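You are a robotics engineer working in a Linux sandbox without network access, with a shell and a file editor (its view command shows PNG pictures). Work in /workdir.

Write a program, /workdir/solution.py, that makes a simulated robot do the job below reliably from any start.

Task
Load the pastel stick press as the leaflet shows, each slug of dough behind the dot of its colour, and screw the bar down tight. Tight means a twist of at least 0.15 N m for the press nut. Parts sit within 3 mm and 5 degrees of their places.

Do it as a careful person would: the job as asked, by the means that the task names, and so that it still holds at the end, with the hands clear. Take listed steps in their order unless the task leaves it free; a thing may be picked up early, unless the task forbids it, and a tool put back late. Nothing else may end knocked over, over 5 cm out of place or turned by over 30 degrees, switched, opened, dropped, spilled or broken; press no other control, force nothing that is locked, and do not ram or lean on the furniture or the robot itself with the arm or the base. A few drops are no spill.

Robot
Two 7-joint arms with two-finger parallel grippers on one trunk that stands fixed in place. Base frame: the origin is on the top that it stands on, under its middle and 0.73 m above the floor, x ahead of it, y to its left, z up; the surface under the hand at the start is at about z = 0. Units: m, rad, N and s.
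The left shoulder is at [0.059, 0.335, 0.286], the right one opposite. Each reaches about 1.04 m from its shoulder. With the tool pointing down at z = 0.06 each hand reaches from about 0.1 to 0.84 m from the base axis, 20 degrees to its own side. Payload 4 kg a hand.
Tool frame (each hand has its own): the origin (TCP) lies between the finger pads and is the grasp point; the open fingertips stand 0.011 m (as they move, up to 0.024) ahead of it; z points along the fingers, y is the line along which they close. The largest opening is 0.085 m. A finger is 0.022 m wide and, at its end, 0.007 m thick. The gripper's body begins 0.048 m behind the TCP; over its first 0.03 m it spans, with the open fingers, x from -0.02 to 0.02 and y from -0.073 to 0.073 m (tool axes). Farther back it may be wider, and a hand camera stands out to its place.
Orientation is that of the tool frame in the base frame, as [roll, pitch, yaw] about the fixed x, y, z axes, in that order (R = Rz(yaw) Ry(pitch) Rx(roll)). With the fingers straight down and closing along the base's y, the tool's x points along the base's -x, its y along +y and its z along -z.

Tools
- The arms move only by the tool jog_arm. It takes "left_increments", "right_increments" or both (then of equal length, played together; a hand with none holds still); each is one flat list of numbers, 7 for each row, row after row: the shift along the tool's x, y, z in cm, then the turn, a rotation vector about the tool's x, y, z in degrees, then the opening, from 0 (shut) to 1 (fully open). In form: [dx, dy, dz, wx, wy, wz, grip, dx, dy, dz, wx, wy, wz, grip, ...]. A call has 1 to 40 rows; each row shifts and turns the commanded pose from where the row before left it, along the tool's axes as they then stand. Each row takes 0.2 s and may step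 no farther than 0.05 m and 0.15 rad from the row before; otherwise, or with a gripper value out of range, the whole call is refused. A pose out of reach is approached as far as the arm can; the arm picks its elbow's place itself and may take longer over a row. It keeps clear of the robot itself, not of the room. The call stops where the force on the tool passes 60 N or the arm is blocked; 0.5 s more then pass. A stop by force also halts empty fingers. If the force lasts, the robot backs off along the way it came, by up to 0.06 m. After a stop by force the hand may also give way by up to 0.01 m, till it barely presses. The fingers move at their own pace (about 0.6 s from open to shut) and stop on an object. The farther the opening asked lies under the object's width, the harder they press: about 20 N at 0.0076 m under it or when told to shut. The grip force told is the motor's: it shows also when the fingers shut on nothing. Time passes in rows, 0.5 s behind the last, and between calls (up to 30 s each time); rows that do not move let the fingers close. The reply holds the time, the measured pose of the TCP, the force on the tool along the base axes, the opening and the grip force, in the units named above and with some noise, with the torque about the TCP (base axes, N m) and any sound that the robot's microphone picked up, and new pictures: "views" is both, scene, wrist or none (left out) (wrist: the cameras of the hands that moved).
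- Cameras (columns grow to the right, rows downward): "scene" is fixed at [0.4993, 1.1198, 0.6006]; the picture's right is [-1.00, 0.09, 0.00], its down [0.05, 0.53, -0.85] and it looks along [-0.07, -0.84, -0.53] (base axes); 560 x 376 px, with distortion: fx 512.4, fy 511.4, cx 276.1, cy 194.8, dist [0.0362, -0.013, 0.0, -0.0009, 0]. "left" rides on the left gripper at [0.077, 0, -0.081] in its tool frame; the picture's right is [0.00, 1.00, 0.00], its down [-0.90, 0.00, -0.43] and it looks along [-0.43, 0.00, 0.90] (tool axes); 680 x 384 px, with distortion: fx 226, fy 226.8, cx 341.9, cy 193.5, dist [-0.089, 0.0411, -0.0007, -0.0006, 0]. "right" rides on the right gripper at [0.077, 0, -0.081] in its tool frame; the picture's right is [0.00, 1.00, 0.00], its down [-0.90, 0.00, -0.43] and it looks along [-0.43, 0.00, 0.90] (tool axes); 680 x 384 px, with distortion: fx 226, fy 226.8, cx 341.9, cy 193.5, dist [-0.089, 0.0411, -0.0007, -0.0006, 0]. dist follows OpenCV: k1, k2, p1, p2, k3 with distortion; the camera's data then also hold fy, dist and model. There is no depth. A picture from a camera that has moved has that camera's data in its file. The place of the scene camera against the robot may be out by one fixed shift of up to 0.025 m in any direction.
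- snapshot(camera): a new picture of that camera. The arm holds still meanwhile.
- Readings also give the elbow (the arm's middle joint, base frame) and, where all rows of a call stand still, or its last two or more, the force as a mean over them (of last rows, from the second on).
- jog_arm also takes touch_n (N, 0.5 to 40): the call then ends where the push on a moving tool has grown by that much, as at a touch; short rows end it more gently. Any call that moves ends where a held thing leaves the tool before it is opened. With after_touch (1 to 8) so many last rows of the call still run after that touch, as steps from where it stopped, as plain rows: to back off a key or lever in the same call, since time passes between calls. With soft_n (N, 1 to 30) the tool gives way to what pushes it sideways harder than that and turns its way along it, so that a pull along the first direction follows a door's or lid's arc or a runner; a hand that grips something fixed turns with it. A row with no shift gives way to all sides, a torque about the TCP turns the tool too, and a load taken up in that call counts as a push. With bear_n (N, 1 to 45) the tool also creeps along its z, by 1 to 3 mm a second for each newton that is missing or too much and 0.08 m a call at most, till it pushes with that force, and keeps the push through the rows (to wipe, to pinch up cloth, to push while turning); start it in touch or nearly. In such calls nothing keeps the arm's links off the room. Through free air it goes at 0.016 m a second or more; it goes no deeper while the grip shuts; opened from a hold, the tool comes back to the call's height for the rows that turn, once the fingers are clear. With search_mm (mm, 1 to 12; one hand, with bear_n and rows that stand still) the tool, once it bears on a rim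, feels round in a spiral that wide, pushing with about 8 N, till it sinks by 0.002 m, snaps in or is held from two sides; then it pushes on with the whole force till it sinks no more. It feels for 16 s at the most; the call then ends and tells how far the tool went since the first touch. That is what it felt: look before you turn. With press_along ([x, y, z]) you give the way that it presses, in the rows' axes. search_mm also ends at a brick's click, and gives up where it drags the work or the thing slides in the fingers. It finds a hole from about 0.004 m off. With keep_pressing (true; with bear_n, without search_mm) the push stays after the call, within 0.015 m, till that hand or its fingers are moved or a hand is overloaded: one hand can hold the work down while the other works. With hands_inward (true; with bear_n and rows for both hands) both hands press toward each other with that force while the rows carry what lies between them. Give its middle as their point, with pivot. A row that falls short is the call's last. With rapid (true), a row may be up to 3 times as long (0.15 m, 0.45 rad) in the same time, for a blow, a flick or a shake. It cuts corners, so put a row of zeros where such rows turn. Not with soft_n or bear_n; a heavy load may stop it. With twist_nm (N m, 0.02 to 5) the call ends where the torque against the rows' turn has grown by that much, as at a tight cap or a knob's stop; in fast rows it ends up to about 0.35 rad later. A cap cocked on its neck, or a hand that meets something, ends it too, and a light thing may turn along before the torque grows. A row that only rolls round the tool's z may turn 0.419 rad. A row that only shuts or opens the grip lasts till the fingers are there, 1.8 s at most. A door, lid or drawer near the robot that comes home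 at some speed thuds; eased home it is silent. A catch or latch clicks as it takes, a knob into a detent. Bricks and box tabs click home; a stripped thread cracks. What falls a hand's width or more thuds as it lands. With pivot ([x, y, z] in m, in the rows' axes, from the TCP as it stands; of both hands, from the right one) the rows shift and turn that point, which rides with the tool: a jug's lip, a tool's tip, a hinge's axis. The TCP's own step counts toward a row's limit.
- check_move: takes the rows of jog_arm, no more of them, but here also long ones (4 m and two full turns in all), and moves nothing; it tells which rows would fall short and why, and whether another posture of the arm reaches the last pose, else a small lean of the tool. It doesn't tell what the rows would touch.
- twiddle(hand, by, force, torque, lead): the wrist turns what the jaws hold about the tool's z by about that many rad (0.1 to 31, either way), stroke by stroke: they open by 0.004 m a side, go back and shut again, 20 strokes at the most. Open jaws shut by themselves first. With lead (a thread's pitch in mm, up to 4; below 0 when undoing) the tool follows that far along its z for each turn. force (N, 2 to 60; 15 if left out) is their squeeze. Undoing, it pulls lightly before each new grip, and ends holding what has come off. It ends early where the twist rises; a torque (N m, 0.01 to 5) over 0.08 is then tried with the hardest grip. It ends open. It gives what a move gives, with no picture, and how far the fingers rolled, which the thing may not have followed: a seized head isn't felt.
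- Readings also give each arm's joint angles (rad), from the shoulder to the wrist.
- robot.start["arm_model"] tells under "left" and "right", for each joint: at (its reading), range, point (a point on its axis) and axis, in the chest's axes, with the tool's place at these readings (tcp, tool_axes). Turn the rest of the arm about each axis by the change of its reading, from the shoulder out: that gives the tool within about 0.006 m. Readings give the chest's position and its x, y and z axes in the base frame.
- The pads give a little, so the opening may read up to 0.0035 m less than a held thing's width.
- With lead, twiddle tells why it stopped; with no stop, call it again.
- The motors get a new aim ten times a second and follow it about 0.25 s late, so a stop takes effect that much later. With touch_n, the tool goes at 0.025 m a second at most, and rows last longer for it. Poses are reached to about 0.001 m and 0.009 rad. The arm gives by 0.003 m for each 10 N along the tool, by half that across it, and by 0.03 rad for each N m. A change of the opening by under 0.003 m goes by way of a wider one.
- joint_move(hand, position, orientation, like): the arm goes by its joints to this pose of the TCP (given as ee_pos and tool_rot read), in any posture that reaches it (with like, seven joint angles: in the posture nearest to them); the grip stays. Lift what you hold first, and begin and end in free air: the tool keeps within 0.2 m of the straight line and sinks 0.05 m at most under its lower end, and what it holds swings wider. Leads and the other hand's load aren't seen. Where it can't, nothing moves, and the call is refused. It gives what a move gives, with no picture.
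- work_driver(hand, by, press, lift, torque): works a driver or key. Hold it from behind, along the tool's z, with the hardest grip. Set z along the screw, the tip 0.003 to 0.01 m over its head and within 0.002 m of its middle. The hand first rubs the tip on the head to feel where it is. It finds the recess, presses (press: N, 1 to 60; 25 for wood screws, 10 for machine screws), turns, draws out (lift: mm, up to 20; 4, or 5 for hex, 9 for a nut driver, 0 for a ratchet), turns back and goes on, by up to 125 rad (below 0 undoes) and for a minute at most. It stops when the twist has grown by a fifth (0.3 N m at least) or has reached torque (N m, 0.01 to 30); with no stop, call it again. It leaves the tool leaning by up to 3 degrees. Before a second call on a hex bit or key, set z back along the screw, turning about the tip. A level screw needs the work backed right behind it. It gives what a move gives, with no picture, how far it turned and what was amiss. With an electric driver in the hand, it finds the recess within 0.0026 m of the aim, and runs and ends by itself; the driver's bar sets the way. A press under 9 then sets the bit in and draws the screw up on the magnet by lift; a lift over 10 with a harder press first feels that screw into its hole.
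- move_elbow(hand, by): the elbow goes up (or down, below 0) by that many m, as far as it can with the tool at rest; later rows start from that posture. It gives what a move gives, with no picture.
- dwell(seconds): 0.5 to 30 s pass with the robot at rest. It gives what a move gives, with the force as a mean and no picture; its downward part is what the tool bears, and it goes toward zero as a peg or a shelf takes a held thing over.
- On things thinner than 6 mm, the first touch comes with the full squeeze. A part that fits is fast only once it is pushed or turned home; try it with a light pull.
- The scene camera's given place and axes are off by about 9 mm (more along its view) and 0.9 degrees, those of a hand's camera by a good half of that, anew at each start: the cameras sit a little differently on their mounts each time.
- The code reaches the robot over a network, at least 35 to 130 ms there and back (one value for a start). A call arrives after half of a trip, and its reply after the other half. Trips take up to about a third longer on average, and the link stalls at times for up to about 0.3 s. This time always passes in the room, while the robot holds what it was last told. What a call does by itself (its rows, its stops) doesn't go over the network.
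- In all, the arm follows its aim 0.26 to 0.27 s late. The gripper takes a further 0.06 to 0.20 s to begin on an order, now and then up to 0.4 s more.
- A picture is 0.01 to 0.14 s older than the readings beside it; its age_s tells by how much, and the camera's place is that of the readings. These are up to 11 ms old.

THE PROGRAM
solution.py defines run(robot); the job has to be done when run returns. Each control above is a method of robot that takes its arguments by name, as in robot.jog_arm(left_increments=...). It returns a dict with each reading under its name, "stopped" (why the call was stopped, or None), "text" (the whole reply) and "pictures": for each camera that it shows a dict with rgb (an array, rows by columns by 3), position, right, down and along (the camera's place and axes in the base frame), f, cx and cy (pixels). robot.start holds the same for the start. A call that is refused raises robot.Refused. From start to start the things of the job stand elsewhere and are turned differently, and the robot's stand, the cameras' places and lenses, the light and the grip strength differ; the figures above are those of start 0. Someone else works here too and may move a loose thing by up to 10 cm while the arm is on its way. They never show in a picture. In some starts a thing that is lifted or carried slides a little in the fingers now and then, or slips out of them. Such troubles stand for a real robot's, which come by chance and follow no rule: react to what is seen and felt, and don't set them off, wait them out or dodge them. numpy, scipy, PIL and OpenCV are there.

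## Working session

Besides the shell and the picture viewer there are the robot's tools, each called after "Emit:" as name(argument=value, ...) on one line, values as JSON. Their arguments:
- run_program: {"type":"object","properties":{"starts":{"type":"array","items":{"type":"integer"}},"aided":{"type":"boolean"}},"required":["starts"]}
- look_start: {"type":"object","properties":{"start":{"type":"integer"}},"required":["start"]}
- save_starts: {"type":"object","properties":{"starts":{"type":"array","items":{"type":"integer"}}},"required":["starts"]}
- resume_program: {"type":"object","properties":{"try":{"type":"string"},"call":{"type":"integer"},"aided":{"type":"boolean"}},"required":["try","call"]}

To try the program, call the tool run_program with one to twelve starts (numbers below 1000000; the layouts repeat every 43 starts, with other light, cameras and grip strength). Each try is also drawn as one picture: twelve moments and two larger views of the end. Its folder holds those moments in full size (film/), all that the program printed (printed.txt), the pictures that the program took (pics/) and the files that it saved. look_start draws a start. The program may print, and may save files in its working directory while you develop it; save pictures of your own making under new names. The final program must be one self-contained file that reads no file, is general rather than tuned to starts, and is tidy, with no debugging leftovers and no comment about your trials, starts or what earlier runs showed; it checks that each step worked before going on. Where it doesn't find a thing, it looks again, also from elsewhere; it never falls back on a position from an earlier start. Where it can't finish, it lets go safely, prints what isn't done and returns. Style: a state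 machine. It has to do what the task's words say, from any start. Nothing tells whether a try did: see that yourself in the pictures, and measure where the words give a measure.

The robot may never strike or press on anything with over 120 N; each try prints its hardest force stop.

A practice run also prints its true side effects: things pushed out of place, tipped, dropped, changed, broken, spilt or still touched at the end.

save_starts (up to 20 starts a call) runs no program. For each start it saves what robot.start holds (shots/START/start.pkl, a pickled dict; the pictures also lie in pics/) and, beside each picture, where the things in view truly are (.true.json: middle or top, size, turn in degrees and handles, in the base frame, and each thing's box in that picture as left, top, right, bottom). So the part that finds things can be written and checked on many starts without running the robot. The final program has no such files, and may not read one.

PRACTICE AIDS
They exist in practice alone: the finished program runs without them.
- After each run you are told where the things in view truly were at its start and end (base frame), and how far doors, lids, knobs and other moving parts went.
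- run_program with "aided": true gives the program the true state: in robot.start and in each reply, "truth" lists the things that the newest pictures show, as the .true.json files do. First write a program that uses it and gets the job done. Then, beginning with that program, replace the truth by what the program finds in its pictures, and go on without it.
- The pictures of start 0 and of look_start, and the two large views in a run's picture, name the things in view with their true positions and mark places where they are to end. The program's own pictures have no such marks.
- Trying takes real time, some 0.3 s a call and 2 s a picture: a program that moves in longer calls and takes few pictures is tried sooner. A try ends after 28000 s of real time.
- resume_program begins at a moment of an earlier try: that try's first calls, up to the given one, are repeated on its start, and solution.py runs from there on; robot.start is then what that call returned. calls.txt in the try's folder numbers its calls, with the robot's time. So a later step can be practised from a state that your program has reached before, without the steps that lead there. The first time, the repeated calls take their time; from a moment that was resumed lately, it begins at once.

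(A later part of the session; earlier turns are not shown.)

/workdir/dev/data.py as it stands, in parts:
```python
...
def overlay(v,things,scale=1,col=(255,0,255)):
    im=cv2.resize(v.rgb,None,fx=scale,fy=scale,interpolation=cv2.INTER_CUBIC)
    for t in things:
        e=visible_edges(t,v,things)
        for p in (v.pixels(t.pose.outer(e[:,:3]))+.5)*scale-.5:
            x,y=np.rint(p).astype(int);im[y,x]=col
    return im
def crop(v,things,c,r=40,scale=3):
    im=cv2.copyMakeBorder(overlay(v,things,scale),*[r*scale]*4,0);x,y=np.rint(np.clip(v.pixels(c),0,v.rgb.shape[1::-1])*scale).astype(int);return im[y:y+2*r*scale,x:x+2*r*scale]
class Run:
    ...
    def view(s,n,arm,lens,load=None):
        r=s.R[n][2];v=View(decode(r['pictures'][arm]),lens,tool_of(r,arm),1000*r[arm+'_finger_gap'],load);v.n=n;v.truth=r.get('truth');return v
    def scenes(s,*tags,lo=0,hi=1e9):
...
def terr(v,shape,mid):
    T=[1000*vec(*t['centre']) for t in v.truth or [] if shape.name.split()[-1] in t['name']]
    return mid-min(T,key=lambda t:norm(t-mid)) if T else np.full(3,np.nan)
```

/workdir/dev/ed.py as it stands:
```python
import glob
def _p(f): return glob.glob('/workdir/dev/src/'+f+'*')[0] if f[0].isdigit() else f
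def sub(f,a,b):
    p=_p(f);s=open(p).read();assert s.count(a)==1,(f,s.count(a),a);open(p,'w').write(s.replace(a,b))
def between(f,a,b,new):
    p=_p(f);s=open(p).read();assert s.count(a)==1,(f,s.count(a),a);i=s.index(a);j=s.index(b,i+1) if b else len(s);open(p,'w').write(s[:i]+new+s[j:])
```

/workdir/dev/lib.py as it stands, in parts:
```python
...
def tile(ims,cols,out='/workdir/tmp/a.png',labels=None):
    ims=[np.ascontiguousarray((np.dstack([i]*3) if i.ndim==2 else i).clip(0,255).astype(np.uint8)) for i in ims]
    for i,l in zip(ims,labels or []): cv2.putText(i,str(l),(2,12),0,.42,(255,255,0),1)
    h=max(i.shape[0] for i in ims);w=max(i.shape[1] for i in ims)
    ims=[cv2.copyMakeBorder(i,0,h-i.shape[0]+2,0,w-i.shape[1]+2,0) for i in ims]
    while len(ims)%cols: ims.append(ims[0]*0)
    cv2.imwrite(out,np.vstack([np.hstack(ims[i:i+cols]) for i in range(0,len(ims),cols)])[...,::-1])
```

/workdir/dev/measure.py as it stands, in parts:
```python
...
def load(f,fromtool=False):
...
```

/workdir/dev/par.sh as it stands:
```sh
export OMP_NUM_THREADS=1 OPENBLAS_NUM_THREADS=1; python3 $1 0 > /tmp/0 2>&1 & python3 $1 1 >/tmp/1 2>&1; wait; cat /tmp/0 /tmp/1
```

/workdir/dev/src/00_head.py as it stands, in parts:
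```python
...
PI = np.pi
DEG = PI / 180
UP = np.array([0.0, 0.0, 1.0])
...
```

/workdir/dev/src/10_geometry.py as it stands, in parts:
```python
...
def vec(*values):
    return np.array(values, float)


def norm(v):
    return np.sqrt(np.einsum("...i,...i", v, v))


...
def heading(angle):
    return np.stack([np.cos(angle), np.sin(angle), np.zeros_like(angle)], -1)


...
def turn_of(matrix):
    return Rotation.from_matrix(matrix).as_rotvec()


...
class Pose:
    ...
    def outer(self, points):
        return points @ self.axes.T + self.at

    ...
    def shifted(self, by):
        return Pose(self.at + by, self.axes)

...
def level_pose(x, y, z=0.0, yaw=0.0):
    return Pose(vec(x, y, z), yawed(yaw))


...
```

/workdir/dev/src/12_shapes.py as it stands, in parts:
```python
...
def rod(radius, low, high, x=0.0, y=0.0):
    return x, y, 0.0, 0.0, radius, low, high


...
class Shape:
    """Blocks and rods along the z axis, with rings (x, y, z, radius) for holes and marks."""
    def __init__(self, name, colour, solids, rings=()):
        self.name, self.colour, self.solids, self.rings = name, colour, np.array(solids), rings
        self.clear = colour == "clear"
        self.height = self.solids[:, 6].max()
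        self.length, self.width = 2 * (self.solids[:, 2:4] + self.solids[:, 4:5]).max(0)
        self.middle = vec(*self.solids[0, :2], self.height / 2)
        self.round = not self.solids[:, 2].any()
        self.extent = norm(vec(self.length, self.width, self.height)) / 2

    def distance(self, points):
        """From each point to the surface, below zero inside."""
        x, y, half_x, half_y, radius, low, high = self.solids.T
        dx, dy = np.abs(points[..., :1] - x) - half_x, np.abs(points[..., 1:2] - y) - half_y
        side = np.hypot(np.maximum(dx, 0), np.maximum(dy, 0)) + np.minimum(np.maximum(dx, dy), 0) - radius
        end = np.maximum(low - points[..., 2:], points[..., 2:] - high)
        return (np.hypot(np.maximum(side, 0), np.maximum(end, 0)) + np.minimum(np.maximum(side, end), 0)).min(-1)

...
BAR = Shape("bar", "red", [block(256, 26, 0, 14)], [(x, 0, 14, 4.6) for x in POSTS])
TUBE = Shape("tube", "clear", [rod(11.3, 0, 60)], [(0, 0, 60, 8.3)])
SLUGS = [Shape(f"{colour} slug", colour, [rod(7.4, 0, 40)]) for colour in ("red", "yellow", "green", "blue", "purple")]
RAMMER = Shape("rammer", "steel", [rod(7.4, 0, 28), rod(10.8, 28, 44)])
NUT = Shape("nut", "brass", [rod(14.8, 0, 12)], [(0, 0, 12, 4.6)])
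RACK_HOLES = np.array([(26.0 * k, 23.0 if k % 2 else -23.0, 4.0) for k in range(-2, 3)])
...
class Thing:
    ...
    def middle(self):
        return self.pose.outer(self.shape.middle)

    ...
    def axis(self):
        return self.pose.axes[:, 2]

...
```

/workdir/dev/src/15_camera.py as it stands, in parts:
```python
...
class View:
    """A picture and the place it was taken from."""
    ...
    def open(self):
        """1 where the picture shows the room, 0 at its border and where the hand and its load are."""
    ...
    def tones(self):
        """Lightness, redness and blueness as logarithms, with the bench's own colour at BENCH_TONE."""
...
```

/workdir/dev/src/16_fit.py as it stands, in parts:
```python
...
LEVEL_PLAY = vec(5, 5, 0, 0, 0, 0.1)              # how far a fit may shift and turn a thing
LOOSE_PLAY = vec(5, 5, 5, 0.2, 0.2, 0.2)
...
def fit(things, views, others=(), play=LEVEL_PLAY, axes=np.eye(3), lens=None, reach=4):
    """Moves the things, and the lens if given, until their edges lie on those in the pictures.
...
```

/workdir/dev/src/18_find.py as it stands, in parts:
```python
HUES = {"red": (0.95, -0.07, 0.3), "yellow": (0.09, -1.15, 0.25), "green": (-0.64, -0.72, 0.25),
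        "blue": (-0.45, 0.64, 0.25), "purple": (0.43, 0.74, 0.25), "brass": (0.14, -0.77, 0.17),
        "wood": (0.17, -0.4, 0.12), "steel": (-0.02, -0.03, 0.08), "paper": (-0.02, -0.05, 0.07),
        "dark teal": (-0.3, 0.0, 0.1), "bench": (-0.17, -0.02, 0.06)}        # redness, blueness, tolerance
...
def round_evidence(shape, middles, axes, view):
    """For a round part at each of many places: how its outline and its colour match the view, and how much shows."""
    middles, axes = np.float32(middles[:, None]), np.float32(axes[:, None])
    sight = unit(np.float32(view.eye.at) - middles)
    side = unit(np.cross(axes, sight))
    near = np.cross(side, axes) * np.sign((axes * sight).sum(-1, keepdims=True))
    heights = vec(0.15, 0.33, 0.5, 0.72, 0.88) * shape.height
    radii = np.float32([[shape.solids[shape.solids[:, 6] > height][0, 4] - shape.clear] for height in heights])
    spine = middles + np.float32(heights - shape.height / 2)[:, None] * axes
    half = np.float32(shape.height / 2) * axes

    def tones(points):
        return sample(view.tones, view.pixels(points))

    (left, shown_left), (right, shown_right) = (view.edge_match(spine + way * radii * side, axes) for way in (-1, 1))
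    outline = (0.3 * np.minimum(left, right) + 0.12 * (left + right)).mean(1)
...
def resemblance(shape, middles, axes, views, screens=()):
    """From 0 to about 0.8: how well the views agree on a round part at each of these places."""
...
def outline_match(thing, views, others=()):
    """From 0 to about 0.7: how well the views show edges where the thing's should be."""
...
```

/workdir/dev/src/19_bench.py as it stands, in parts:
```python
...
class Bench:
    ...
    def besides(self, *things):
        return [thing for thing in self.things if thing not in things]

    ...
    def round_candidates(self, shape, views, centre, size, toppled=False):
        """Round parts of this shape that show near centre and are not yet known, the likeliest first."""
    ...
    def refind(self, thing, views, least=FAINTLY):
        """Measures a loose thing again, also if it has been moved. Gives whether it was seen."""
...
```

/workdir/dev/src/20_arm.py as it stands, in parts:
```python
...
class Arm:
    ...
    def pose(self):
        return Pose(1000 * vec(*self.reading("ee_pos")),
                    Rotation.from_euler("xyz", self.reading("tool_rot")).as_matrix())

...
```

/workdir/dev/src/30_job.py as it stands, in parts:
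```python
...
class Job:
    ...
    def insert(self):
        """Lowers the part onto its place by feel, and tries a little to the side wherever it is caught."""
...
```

View /workdir/tmp/a.png

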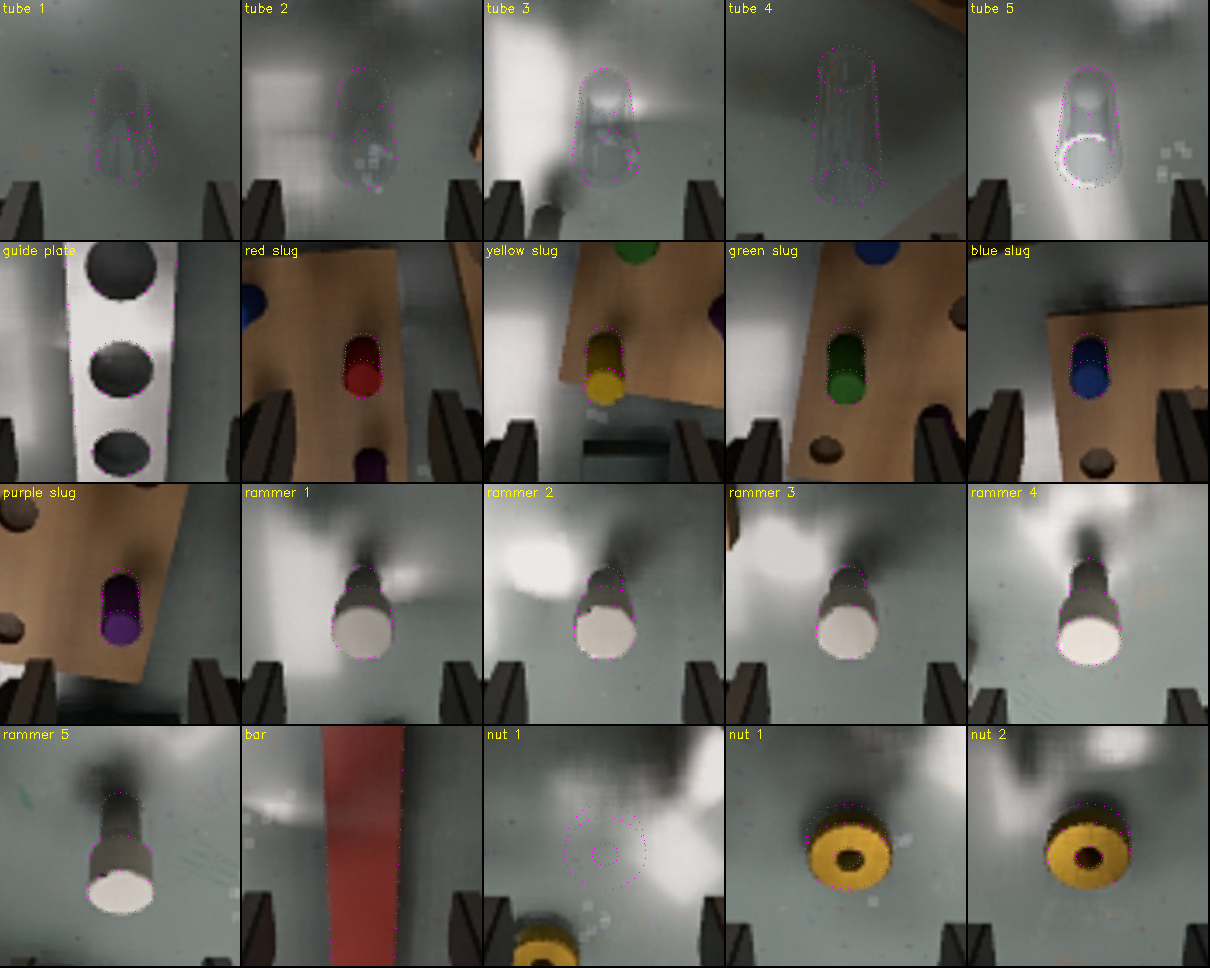

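```bash
cd /workdir && cat > tmp/t.py <<'E'
import sys;sys.path.insert(0,'dev')
from data import *
ims=[];lab=[]
for n in (3,0,7,10):
    R=Run(f'020_start{n}');o=[]
    for s in R.scenes('moved'):
        p=s.part;oth=s.bench.besides(p)
        m=[outline_match(Thing(p.shape,p.pose.shifted(7*heading(a))),s.views,oth) for a in np.arange(12)*PI/6]
        o.append(f"{s.step[:3]} {outline_match(p,s.views,oth):.2f}/{max(m):.2f}")
    print(n,'moved',' '.join(o));o=[]
    for s in R.scenes('sits'):
        p=s.part;oth=s.bench.besides(p);b=s.bench
        sc=lambda t:f"{outline_match(t,s.views,oth):.2f}"+(f",{resemblance(t.shape,t.middle[None],t.axis[None],s.views)[0]:.2f}" if t.shape.round else '')
        nxt=Thing(p.shape,p.pose@level_pose(38,0)) if p.shape.round else Thing(p.shape,p.pose.shifted(UP*8))
        o.append(f"{s.step[:3]} {sc(p)}/{sc(nxt)}")
        if n==0 or p.shape is TUBE and s.step[-1] in '24': ims.append(crop(s.views[0],[p],p.middle,60,2));lab.append(s.step)
    print(n,'sits',' '.join(o))
tile(ims,5,labels=lab)
E
python3 tmp/t.py
```

```text
3 moved tub 0.45/0.16 tub 0.40/0.17 tub 0.23/0.10 tub 0.27/0.12 tub 0.34/0.23
3 sits tub 0.28,0.26/0.01,0.00 tub 0.26,0.24/0.12,0.05 tub 0.31,0.19/0.04,0.02 tub 0.32,0.34/0.06,0.00
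0 moved tub 0.26/0.13 tub 0.34/0.15 tub 0.40/0.18 tub 0.36/0.24 tub 0.28/0.07 gui 0.82/0.15 red 0.61/0.18 yel 0.61/0.18 gre 0.63/0.21 blu 0.62/0.21 pur 0.61/0.19 ram 0.52/0.20 ram 0.45/0.19 ram 0.51/0.22 ram 0.64/0.23 ram 0.63/0.09 bar 0.79/0.47 nut 0.32/0.24 nut 0.60/0.14 nut 0.70/0.36
0 sits tub 0.30,0.23/0.05,0.06 tub 0.26,0.24/0.04,0.00 tub 0.27,0.23/0.02,0.04 tub 0.31,0.25/0.03,0.00 tub 0.33,0.24/-0.00,0.00 gui 0.72/0.18 red 0.53,0.18/0.32,0.02 yel 0.47,0.13/0.32,0.00 gre 0.46,0.18/0.25,0.02 blu 0.47,0.20/0.30,0.06 pur 0.37,0.16/0.00,0.00 ram 0.57,0.67/0.13,0.17 ram 0.56,0.62/0.09,0.15 ram 0.55,0.65/0.10,0.13 ram 0.45,0.58/0.14,0.22 ram 0.47,0.59/-0.09,0.00 bar 0.56/0.00 nut 0.15,0.00/0.01,0.00 nut 0.29,0.00/0.06,0.00
7 moved tub 0.25/0.11 tub 0.29/0.17 tub 0.34/0.14 tub 0.28/0.11 tub 0.32/0.18 gui 0.80/0.15 red 0.64/0.36 yel 0.62/0.19 gre 0.65/0.17 blu 0.64/0.40 pur 0.66/0.15 ram 0.55/0.15 ram 0.51/0.16 ram 0.54/0.18 ram 0.65/0.13 ram 0.65/0.26 bar 0.79/0.50 nut -0.12/0.04 nut 0.56/0.35 nut 0.68/0.25
7 sits tub 0.37,0.21/0.02,0.00 tub 0.37,0.23/0.00,0.00 tub 0.34,0.17/0.01,0.00 tub 0.38,0.30/0.06,0.00 tub 0.34,0.19/-0.00,0.04 gui 0.57/0.14 red 0.51,0.17/0.19,0.01 yel 0.48,0.11/0.28,0.00 gre 0.40,0.16/0.26,0.01 blu 0.45,0.14/0.31,0.06 pur 0.38,0.11/-0.02,0.00 ram 0.48,0.56/0.13,0.15 ram 0.55,0.61/0.08,0.13 ram 0.54,0.60/0.13,0.12 ram 0.45,0.57/0.13,0.18 ram 0.43,0.64/-0.11,0.00 bar 0.44/-0.01 nut -0.01,0.00/0.06,0.00 nut 0.04,0.00/0.04,0.00
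10 moved tub 0.33/0.12 tub 0.22/0.14 tub 0.35/0.16 tub 0.33/0.15 tub 0.42/0.18 gui 0.77/0.15 red 0.61/0.18 yel 0.58/0.21 gre 0.61/0.28 blu 0.60/0.27 pur 0.61/0.21 ram 0.48/0.23 ram 0.54/0.21 ram 0.53/0.22 ram 0.45/0.28 ram 0.16/0.41 ram 0.16/0.22 ram 0.26/0.33 ram 0.23/0.15 ram 0.37/0.27 ram 0.26/0.24 ram 0.24/0.22
10 sits tub 0.31,0.22/0.08,0.06 tub 0.34,0.29/0.07,0.04 tub 0.31,0.31/0.04,0.03 tub 0.33,0.25/0.03,0.03 tub 0.29,0.23/0.04,0.09 gui 0.70/0.16 red 0.38,0.13/0.31,0.02 yel 0.47,0.15/0.27,0.00 gre 0.38,0.15/0.31,0.02 blu 0.48,0.17/0.26,0.05 pur 0.40,0.14/-0.02,0.00 ram 0.27,0.45/0.09,0.08 ram 0.34,0.46/0.11,0.11 ram 0.47,0.62/0.08,0.12
```

View /workdir/tmp/a.png

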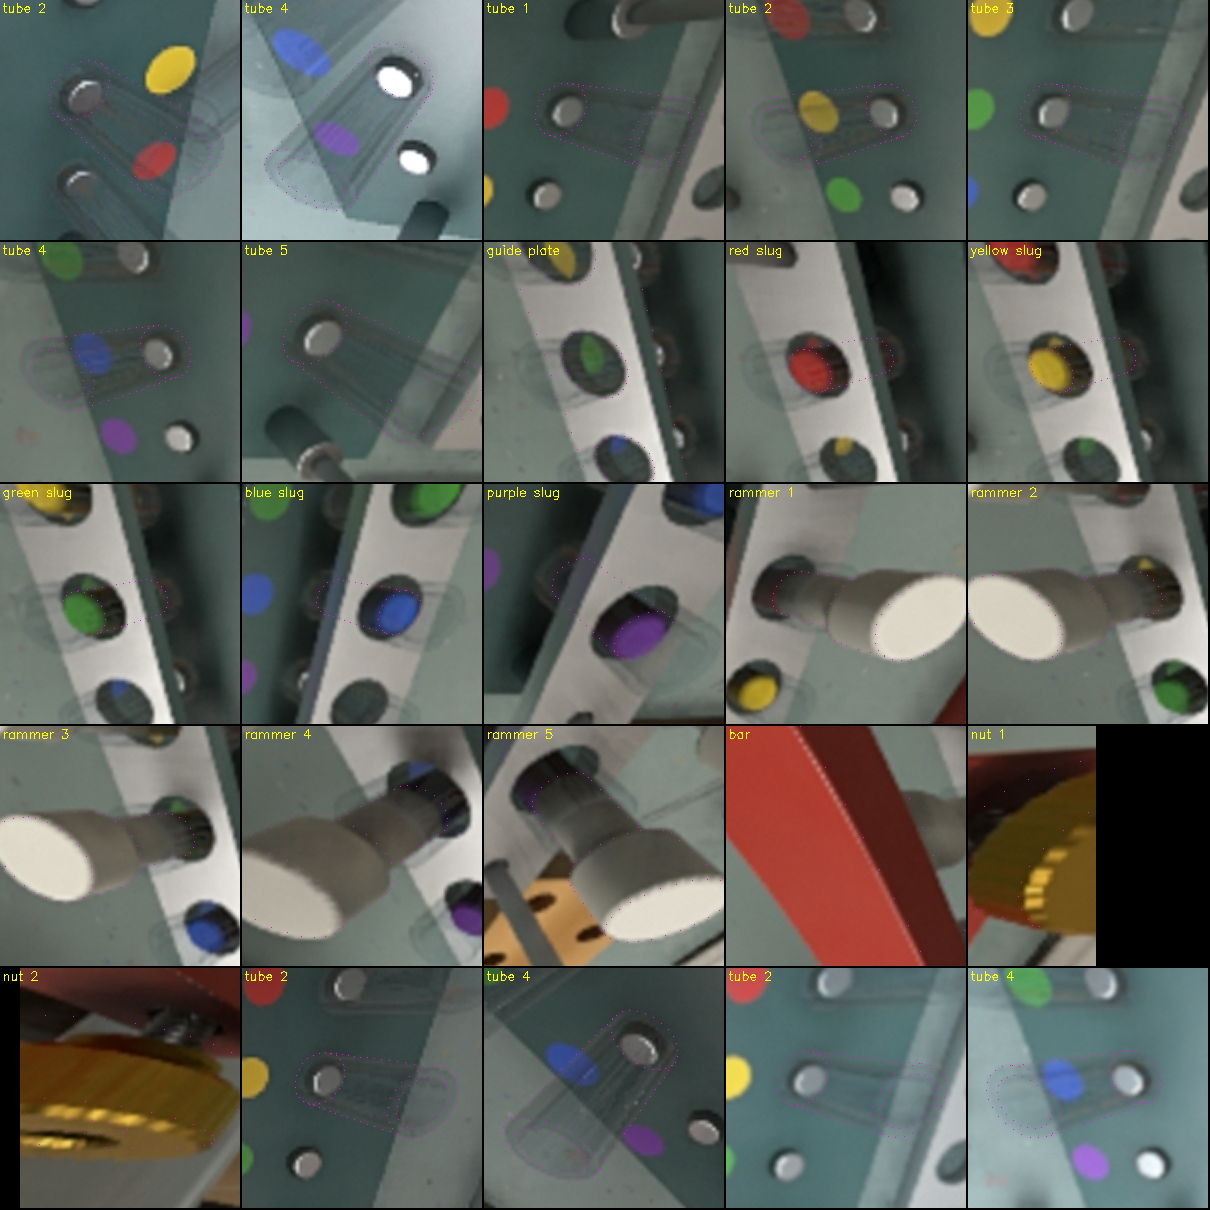

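```bash
cd /workdir && cat > tmp/t.py <<'E'
import sys;sys.path.insert(0,'dev')
from data import *
ims=[];lab=[]
for n in (3,0,7,10):
    R=Run(f'020_start{n}');o=[]
    for s in R.scenes('load'):
        v=s.views[-1];w=View(v.picture,v.lens,level_pose(0,0),v.gap);L=copy(s.load)
        q=fit([L],[w],play=vec(1.5,.3,3,.01,.06,.01),reach=5)
        e0,e1=[terr(v,L.shape,v.tool.outer(x.middle))@v.tool.axes for x in (s.load,L)]
        print(n,s.step[:6],round(q,2),round(outline_match(s.load,[w]),2),round(outline_match(L,[w]),2),(L.middle-s.load.middle).round(1),(turn_of(L.pose.axes@s.load.pose.axes.T)/DEG).round(1),*([e0.round(1),e1.round(1)] if e0[0]==e0[0] else []))
        if n==0 and s.step in('tube 1','tube 4','guide plate','red slug','rammer 1','bar','nut 1','nut 2'): ims.append(overlay(w,[L],1)[:,190:490]);lab.append(s.step)
    if n==7:
        for s in R.scenes('sits'):
            if 'nut' in s.step: big=[v.rgb for v in s.views]
tile(ims,4,labels=lab);tile(big,2,'tmp/b.png')
E
python3 tmp/t.py
```

```text
3 tube 1 0.2 0.07 0.13 [ 1.  -0.2  1.7] [ 0.1  1.2 -0. ] [-0.  -0.5  0.8] [ 1.  -0.7  2.5]
3 tube 2 0.49 0.3 0.29 [-0.1 -0.  -1.3] [-0.   0.7  0. ] [-0.5 -0.  -0.6] [-0.5 -0.  -1.9]
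3 tube 3 0.26 0.16 0.18 [-0.5  0.  -0.8] [-0.  -1.8 -0. ] [ 0.8  0.  -2.5] [ 0.3  0.  -3.3]
3 tube 4 0.26 0.05 0.07 [0.  0.  1.2] [ 0.1  0.  -0. ] [0.8 0.1 0.2] [0.8 0.1 1.4]
0 tube 1 0.19 0.16 0.17 [-0.4 -0.  -0.6] [ 0.  -2.5  0. ] [0.7 0.  0.2] [ 0.3  0.  -0.4]
0 tube 2 0.27 0.2 0.23 [0.  0.  0.9] [ 0.  -1.5 -0. ] [0.  0.7 0.2] [0.1 0.7 1.1]
0 tube 3 0.23 0.16 0.16 [-0.4  0.   0.5] [-0.1  0.1  0. ] [-0.3 -0.2  0.1] [-0.7 -0.2  0.6]
0 tube 4 0.35 0.23 0.23 [-0.1  0.1  0.2] [-0.   0.5  0. ] [-0.1 -0.   0.3] [-0.2  0.1  0.5]
0 tube 5 0.42 0.12 0.12 [-1.3  0.2  1.3] [-0.1  0.3  0. ] [ 0.4 -0.4  0.3] [-0.9 -0.2  1.6]
0 guide  0.82 0.68 0.7 [-0.   0.1 -0.5] [ 0.  -0.   0.1]
0 red sl 0.8 0.31 0.45 [-0.7 -0.2  0.4] [ 0.2 -4.3  0. ] [ 0.6  0.1 -0.1] [-0.1 -0.1  0.3]
0 yellow 0.58 0.28 0.27 [-0.2 -0.  -0.6] [-0.   3.1  0. ] [0.2 0.1 0.5] [-0.1  0.1 -0.1]
0 green  0.66 0.3 0.45 [-0.8  0.2 -0.2] [-0.2 -3.4 -0. ] [0.4 0.2 0.5] [-0.4  0.3  0.3]
0 blue s 0.52 0.22 0.31 [-0.5 -0.2  0.2] [ 0.2 -3.2  0. ] [-0.3  0.7 -0.1] [-0.8  0.5  0.1]
0 purple 0.8 0.34 0.46 [-1.   0.   0.1] [ 0.  -4.5  0. ] [0.4 0.4 0.3] [-0.6  0.4  0.4]
0 rammer 0.72 0.49 0.6 [-1.3  0.1  0.2] [-0.1 -0.1  0. ] [ 0.4 -0.1 -0.2] [-0.9 -0.   0. ]
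0 rammer 0.77 0.49 0.58 [-1.2  0.2  0.8] [-0.  -1.5 -0. ] [0.  0.7 0.3] [-1.2  0.8  1.1]
0 rammer 0.71 0.48 0.58 [-1.3  0.   0.1] [ 0.1 -0.2  0. ] [-0.4 -0.1  0.4] [-1.7 -0.   0.5]
0 rammer 0.81 0.5 0.54 [-1.2  0.   0.5] [-0.1 -1.3  0. ] [-0.3  0.2 -0.1] [-1.5  0.3  0.4]
0 rammer 0.74 0.45 0.54 [-0.1  0.2 -0.6] [ 0.1  1.  -0. ] [-0.   0.1 -0.3] [-0.1  0.3 -0.9]
0 bar 0.96 0.75 0.77 [0.  0.1 0.7] [ 0.  -0.3 -0. ]
0 nut 1 0.64 0.41 0.63 [-0.8 -0.  -0.5] [-0.   1.6  0. ]
0 nut 2 0.74 0.25 0.59 [-0.7  0.1 -1.4] [ 0.2  1.6 -0.1]
7 tube 1 0.19 0.14 0.14 [0.1 0.1 1.5] [-0.  -0.7  0. ] [ 0.1  0.1 -0.1] [0.1 0.2 1.4]
7 tube 2 0.24 0.18 0.23 [ 0.2 -0.   1.7] [ 0.1 -1.5  0. ] [-0.4  0.2 -0. ] [-0.2  0.2  1.7]
7 tube 3 0.39 0.25 0.34 [0.2 0.1 0. ] [-0.   1.9  0. ] [ 0.2  0.3 -0.3] [ 0.4  0.4 -0.3]
7 tube 4 0.45 0.17 0.29 [ 0.4  0.  -2.9] [ 0.2 -1.9 -0.1] [ 0.3 -0.4 -0. ] [ 0.7 -0.4 -2.9]
7 tube 5 0.41 0.2 0.19 [ 0.   0.  -0.3] [-0.  -0.1 -0. ] [0.3 0.2 0.2] [ 0.3  0.2 -0.1]
7 guide  0.83 0.64 0.68 [ 0.3  0.1 -1.1] [ 0.  -0.4 -0.1]
7 red sl 0.74 0.27 0.35 [-0.3  0.1 -0. ] [-0.  -2.3 -0. ] [-0.1 -0.   0.4] [-0.5  0.   0.3]
7 yellow 0.79 0.34 0.47 [-0.8  0.2 -0.1] [-0.2 -3.2 -0. ] [-0.   0.1  0.2] [-0.8  0.3  0.1]
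7 green  0.81 0.38 0.48 [-0.9  0.   0.1] [-0.  -3.6 -0. ] [ 0.4 -0.1 -0.5] [-0.5 -0.1 -0.4]
7 blue s 0.78 0.25 0.37 [-0.5  0.   0.1] [ 0.  -2.4  0. ] [-0.1  0.3  0.6] [-0.6  0.4  0.7]
7 purple 0.8 0.28 0.43 [-0.8 -0.   0.1] [-0. -4. -0.] [ 0.1  0.1 -0.3] [-0.8  0.1 -0.2]
7 rammer 0.64 0.41 0.48 [-0.3  0.2 -1.5] [-0.1 -0.2  0. ] [-0.5 -0.7  0.4] [-0.8 -0.5 -1.1]
7 rammer 0.69 0.45 0.47 [-0.3  0.1 -0.3] [-0.  -1.8 -0. ] [ 0.5  0.  -0.1] [ 0.2  0.1 -0.4]
7 rammer 0.65 0.43 0.47 [-0.7  0.  -0. ] [ 0.1 -1.6  0. ] [-0.   0.  -0.4] [-0.7  0.1 -0.4]
7 rammer 0.76 0.46 0.57 [-1.   0.  -0.3] [-0.  -0.7  0. ] [ 0.4 -0.3  0.4] [-0.6 -0.3  0.1]
7 rammer 0.71 0.47 0.49 [ 0.1  0.1 -0.7] [-0.1  1.6  0. ] [-0.3  0.1 -0.1] [-0.2  0.2 -0.8]
7 bar 0.95 0.74 0.77 [-0.   0.   0.2] [ 0.  -0.   0.1]
7 nut 1 0.64 0.13 0.58 [-0.7 -0.1 -1.9] [ 0.   1.1 -0. ]
7 nut 2 0.84 0.37 0.62 [-0.3  0.  -1.5] [-0.1  2.   0. ]
10 tube 1 0.17 0.13 0.17 [0.2 0.  1.3] [-0.2 -0.  -0. ] [-0.4  0.6 -0.3] [-0.2  0.6  1. ]
10 tube 2 0.29 0.2 0.2 [0.2 0.1 1. ] [-0.1 -1.9 -0. ] [-0.1 -0.1 -0. ] [0.1 0.  1. ]
10 tube 3 0.34 0.18 0.2 [0.1 0.1 1. ] [-0.2 -1.9 -0. ] [1.4 0.1 0.2] [1.5 0.2 1.2]
10 tube 4 0.41 0.26 0.29 [ 0.  -0.1  0.9] [-0.  -0.7  0. ] [-2.1  0.5  0.6] [-2.1  0.4  1.5]
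10 tube 5 0.45 0.15 0.13 [-0.1 -0.1 -0.1] [-0.  -0.4 -0. ] [ 0.  -0.3  0.6] [-0.1 -0.3  0.5]
10 guide  0.71 0.66 0.71 [-0.2 -0.1 -0.5] [-0.1 -0.2 -0.1]
10 red sl 0.52 0.26 0.29 [ 0.   0.1 -1.6] [-0.   3.5  0. ] [-0.1  0.4 -0.4] [-0.1  0.5 -1.9]
10 yellow 0.43 0.23 0.34 [-0.1  0.  -1.6] [-0.   3.1  0. ] [ 0.1 -0.3  0.1] [ 0.1 -0.3 -1.5]
10 green  0.73 0.21 0.38 [-0.8  0.  -0. ] [-0.1 -4.6 -0. ] [-0.3 -0.1  0.5] [-1.1 -0.1  0.5]
10 blue s 0.52 0.27 0.36 [-0.5 -0.   0.3] [ 0.1 -3.8  0. ] [-0.9  0.4  0.2] [-1.4  0.3  0.5]
10 purple 0.84 0.24 0.38 [-0.9 -0.1  0.1] [ 0.  -4.6  0. ] [-0.  -0.   0.6] [-0.9 -0.1  0.7]
10 rammer 0.66 0.43 0.47 [-0.3 -0.   0.4] [ 0.   2.2 -0. ] [-0.5  0.5 -0. ] [-0.8  0.5  0.4]
10 rammer 0.67 0.35 0.48 [-0.9  0.  -0.7] [-0.1 -0.6 -0. ] [-0.5  0.2 -0. ] [-1.3  0.2 -0.7]
10 rammer 0.74 0.33 0.46 [-0.7  0.   0.8] [ 0.   3.4 -0. ] [0.3 0.3 0.4] [-0.4  0.3  1.2]
```

View /workdir/tmp/a.png

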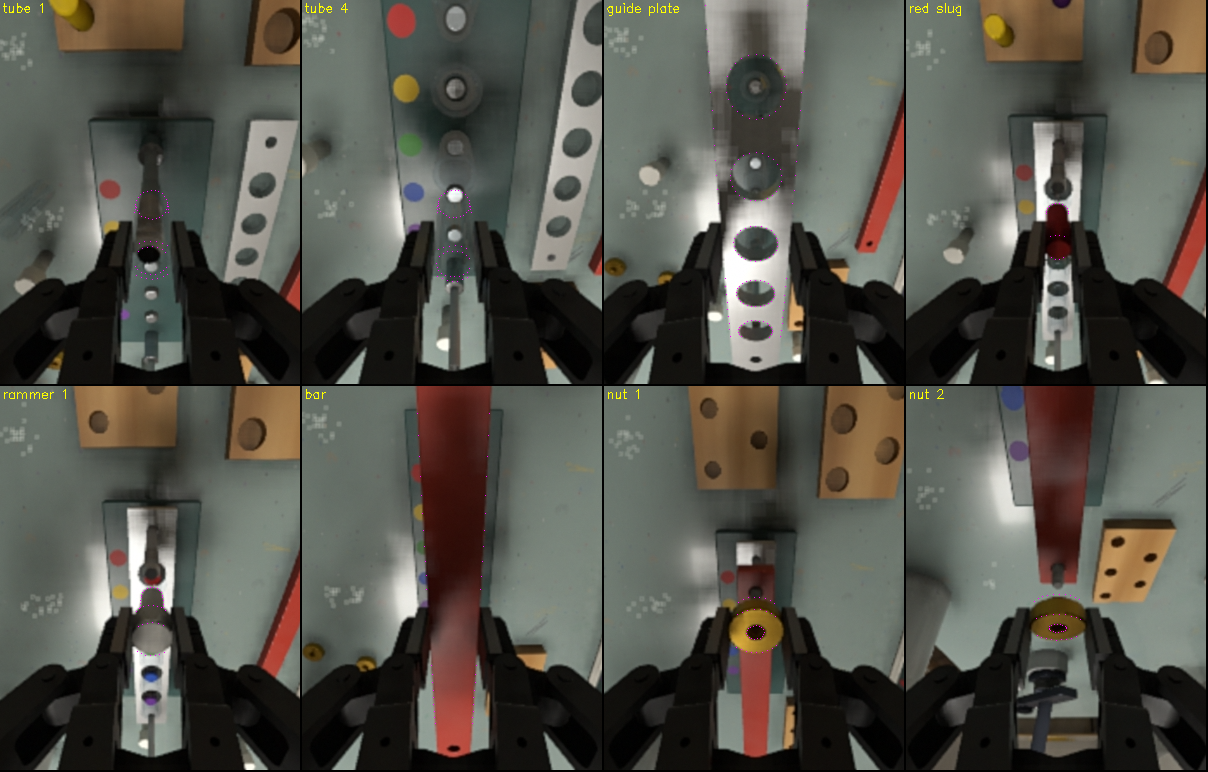

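View /workdir/tmp/b.png

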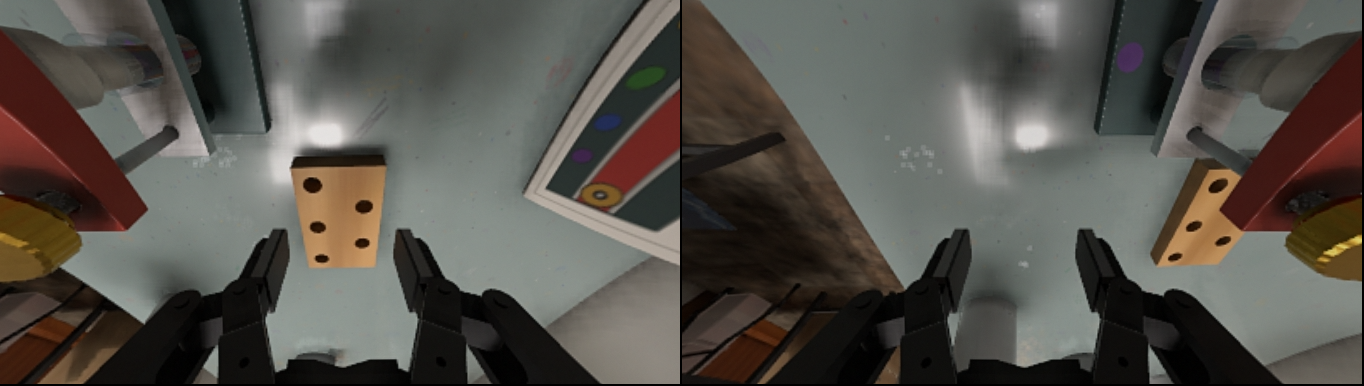

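```bash
cd /workdir
cat runs/020*/log.txt | awk '/INSERT/{s=$5" "$6} /PICK|SET_DOWN|SCREW/{s=""} /touch/&&s!=""{match($0,/foot [0-9.]+/);printf "%s:%s%s ", substr(s,1,3), substr($0,RSTART+5,RLENGTH-5), ($2=="True"?"t":"")}'
```

```text
tub:15.9t tub:16.0t tub:16.1t tub:15.9t tub:15.9 gui:46.2t red:58.6 yel:59.7 gre:58.6 blu:58.8 pur:59.1 ram:62.0 ram:62.2t ram:61.9 ram:62.1t ram:61.6t bar:105.7 nut:133.0t nut:133.1t nut:134.1t nut:127.7t nut:127.1t tub:16.2t tub:15.9 tub:15.9t tub:15.2 tub:15.8 gui:46.0 red:59.1 yel:59.4 gre:58.8 blu:59.1 pur:59.3 ram:61.6 ram:62.1 ram:61.9 tub:15.1 tub:17.3t tub:18.5t tub:18.5t tub:18.4t tub:16.2t tub:15.6 tub:15.8 tub:15.8 tub:16.1 tub:16.1 gui:45.9 red:59.5 yel:59.0 gre:60.0 blu:59.1 pur:58.5 ram:61.6 ram:62.1 ram:62.1t ram:61.8 ram:61.7 bar:106.1 nut:126.4t nut:126.9 
```

```bash
cd /workdir && cat > tmp/t.py <<'E'
import sys;sys.path.insert(0,'dev')
from data import *
ims=[];sets=[]
for n in (0,7):
    R=Run(f'020_start{n}')
    for s in R.scenes('refind',lo=335):
        if s.part.shape is NUT and s.n in (339,362,384,378,407):
            p=s.part;s.bench.refind(p,s.views);sets.append((p,s.views))
            ims+=[crop(v,[],p.middle,30,4) for v in s.views]
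tile(ims[:12],6)
for name,mk,vals in (('h',lambda v:([rod(14.8,0,v)],[(0,0,v,4.6)]),(11,12,13,14)),('r',lambda v:([rod(v,0,12)],[(0,0,12,4.6)]),(14.4,14.8,15.2,15.6)),('lo',lambda v:([rod(14.8,v,12)],[(0,0,12,4.6)]),(0,1,2,3,4,5,6)),('hole',lambda v:([rod(14.8,0,12)],[(0,0,12,v)]),(3.8,4.2,4.6,5,5.4)),('hub',lambda v:([rod(14.8,4,12),rod(v,0,6)],[(0,0,12,4.6)]),(8,10,11,12,13))):
    o=[]
    for v in vals:
        sh=Shape('nut','brass',*mk(v));q=[]
        for p,vs in sets: t=Thing(sh,p.pose);fit([t],vs,reach=3);q.append(outline_match(t,vs))
        o.append((v,round(float(np.mean(q)),3)))
    print(name,o)
E
python3 tmp/t.py
```

```text
h [(11, 0.487), (12, 0.582), (13, 0.665), (14, 0.715)]
r [(14.4, 0.585), (14.8, 0.582), (15.2, 0.585), (15.6, 0.576)]
lo [(0, 0.582), (1, 0.579), (2, 0.582), (3, 0.598), (4, 0.62), (5, 0.629), (6, 0.613)]
hole [(3.8, 0.593), (4.2, 0.594), (4.6, 0.582), (5, 0.582), (5.4, 0.582)]
hub [(8, 0.62), (10, 0.62), (11, 0.621), (12, 0.627), (13, 0.623)]
```

View /workdir/tmp/a.png

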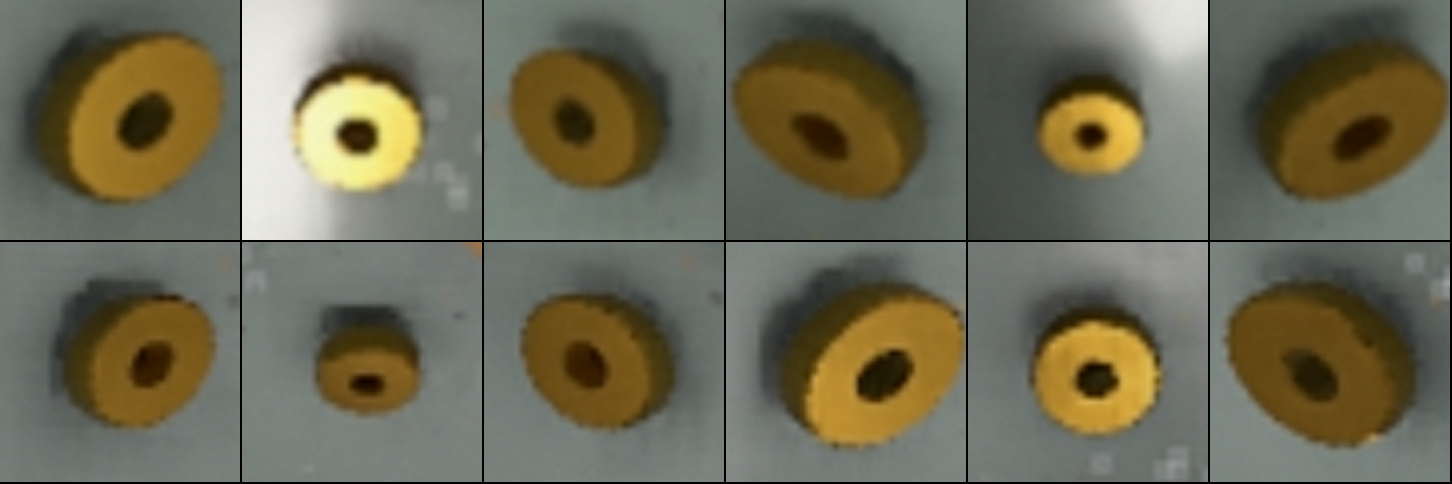

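```bash
cd /workdir && cat > tmp/t.py <<'E'
import sys;sys.path.insert(0,'dev')
from data import *
sets={}
for n in (0,7,10):
    R=Run(f'020_start{n}');last=None
    for s in R.scenes('refind','moved',hi=290 if n==10 else 999):
        if s.tag=='refind': last=s.views;continue
        if outline_match(s.part,s.views)>.2 and s.part.shape.round: sets.setdefault(s.part.shape.name.split()[-1],[]).append((s.part,last+s.views,s.bench.besides(s.part)))
M={'nut':(lambda r,lo,h,hub,hole:([rod(r,lo,h),rod(hub,0,lo)],[(0,0,h,hole)]),[15,4,14,11,4.4]),
 'slug':(lambda r,h:([rod(r,0,h)],[]),[7.4,40]),'rammer':(lambda r,m,R,h:([rod(r,0,m),rod(R,m,h)],[]),[7.4,28,10.8,44]),
 'tube':(lambda r,h,i:([rod(r,0,h)],[(0,0,h,i)]),[11.3,60,8.3])}
for k in list(M)[int(sys.argv[1])::2]:
    mk,x=M[k]
    def sc(x):
        sh=Shape(k,'clear' if k=='tube' else 'brass',*mk(*x));q=[]
        for p,vs,o in sets[k][::2 if k!='nut' else 1]: t=Thing(sh,p.pose);fit([t],vs,o,reach=3);q.append(outline_match(t,vs,o))
        return np.mean(q)
    b=sc(x);print(k,x,b)
    for st in (.8,.4,.2):
        for i in range(len(x)):
            for d in (st,-st):
                for _ in range(4):
                    y=list(x);y[i]=round(y[i]+d,1);c=sc(y)
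                    if c<=b+.001: break
                    x,b=y,c
    print(k,x,b)
E
time sh dev/par.sh tmp/t.py
```

```text
nut [15, 4, 14, 11, 4.4] 0.6771206315309763
nut [14.4, 4.2, 14.4, 11, 4.4] 0.700532086470251
rammer [7.4, 28, 10.8, 44] 0.6182811532194821
rammer [7.0, 28.8, 10.8, 44] 0.6316288513990715
slug [7.4, 40] 0.6896422232884851
slug [6.8, 40] 0.7244498881930597
tube [11.3, 60, 8.3] 0.38642965340952035
tube [10.9, 60.4, 8.1] 0.4081130981773633
real	0m20.082s
user	0m35.281s
sys	0m2.583s
```

```bash
cd /workdir
python3 - <<'E'
exec(open('dev/ed.py').read())
sub('12','[rod(11.3, 0, 60)], [(0, 0, 60, 8.3)]','[rod(11.1, 0, 60)], [(0, 0, 60, 8.1)]')
sub('12','[rod(7.4, 0, 40)]','[rod(7.1, 0, 40)]')
sub('12','[rod(7.4, 0, 28)','[rod(7.2, 0, 28)')
sub('12','[rod(14.8, 0, 12)], [(0, 0, 12, 4.6)]','[rod(11, 0, 4), rod(14.7, 4, 14)], [(0, 0, z, 4.4) for z in (0, 14)]')
sub('12','[(0, 0, 60, 8.1)]','[(0, 0, z, 8.1) for z in (0, 60)]')
sub('12','        self.extent =','        self.headed = self.round and len(solids) > 1          # it matters which end is up\n        self.extent =')
sub('12','    def distance(self, points):\n        """From each','''    def radius(self, heights):
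        """Of a round shape, at each of the heights."""
        return self.solids[np.searchsorted(self.solids[:, 6], heights), 4]

    def distance(self, points):
        """From each''')
sub('18',"np.float32([[shape.solids[shape.solids[:, 6] > height][0, 4] - shape.clear] for height in heights])","np.float32(shape.radius(heights) - 0.8 * shape.clear)[:, None]")
E
cat > tmp/t.py <<'E'
import sys;sys.path.insert(0,'dev')
import data,lib
from data import *
old=lib.likeness
def new(tones,colour):
    r,b,t=HUES[colour];hue=tones[...,1:]
    if t>.15: hue=hue*np.minimum(1,np.hypot(r,b)/np.maximum(norm(hue),1e-3))[...,None]**P
    return np.exp(-((hue[...,0]-r)**2+(hue[...,1]-b)**2)/(2*t*t))
for n in ((3,0),(7,10))[int(sys.argv[1])]:
    R=Run(f'020_start{n}');o=[]
    for s in R.scenes('refind'):
        p=s.part
        if not p.shape.round or p.shape.name.split()[0] not in s.step: continue
        b=s.bench;b.things.remove(p);lib.likeness=old
        c=b.round_candidates(p.shape,s.views,p.middle,32,not p.upright)[0];fit([c],s.views,b.things,LEVEL_PLAY if c.upright else LOOSE_PLAY,reach=3)
        lib.likeness=new;r=[]
        for P in (.7,1): r.append(resemblance(c.shape,c.middle[None],c.axis[None],s.views)[0])
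        e=norm(terr(s.views[-1],c.shape,c.middle))
        o.append(f"{'X'*int(e>2.5)}{s.step[:3]} {c.score:.2f}"+(f">{r[0]:.2f}>{r[1]:.2f}" if p.shape not in(TUBE,RAMMER) else '')+f" o{outline_match(c,s.views,b.things):.2f}")
    print(n,' | '.join(o))
E
sh dev/par.sh tmp/t.py
```

```text
3 tub 0.46 o0.35 | tub 0.49 o0.43 | tub 0.60 o0.40 | tub 0.57 o0.32 | tub 0.50 o0.36 | tub 0.60 o0.39 | tub 0.59 o0.26 | tub 0.59 o0.36 | Xtub 0.16 o0.23 | Xtub 0.02 o0.08 | Xtub 0.24 o0.12 | Xtub 0.27 o0.16
Traceback (most recent call last):
  File "/workdir/tmp/t.py", line 15, in <module>
    c=b.round_candidates(p.shape,s.views,p.middle,32,not p.upright)[0];fit([c],s.views,b.things,LEVEL_PLAY if c.upright else LOOSE_PLAY,reach=3)
      ~~~~~~~~~~~~~~~~~~~~~~~~~~~~~~~~~~~~~~~~~~~~~~~~~~~~~~~~~~~~~^^^
IndexError: list index out of range
7 tub 0.61 o0.34 | tub 0.63 o0.37 | tub 0.41 o0.29 | tub 0.64 o0.39 | tub 0.55 o0.28 | tub 0.56 o0.34 | red 0.42>0.73>0.77 o0.71 | yel 0.38>0.66>0.71 o0.71 | gre 0.53>0.71>0.73 o0.73 | blu 0.70>0.75>0.76 o0.73 | pur 0.53>0.68>0.70 o0.74 | ram 0.69 o0.66 | ram 0.66 o0.63 | ram 0.65 o0.64 | ram 0.63 o0.65 | ram 0.61 o0.61 | ram 0.68 o0.68 | nut 0.50>0.74>0.77 o0.75 | nut 0.52>0.73>0.76 o0.74 | nut 0.50>0.74>0.77 o0.75
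10 tub 0.46 o0.37 | tub 0.39 o0.31 | tub 0.48 o0.38 | tub 0.67 o0.42 | tub 0.42 o0.39 | tub 0.61 o0.37 | tub 0.32 o0.34 | tub 0.64 o0.41 | red 0.47>0.68>0.71 o0.69 | yel 0.51>0.66>0.70 o0.70 | gre 0.59>0.67>0.69 o0.70 | blu 0.73>0.77>0.77 o0.69 | pur 0.58>0.65>0.66 o0.70 | ram 0.62 o0.58 | ram 0.65 o0.67 | ram 0.62 o0.60 | ram 0.64 o0.66 | ram 0.68 o0.66 | ram 0.63 o0.61 | Xram 0.43 o0.15 | Xram 0.49 o0.22 | Xram 0.51 o0.25 | Xram 0.49 o0.23 | Xram 0.51 o0.20 | Xram 0.54 o0.25 | Xram 0.48 o0.18
```

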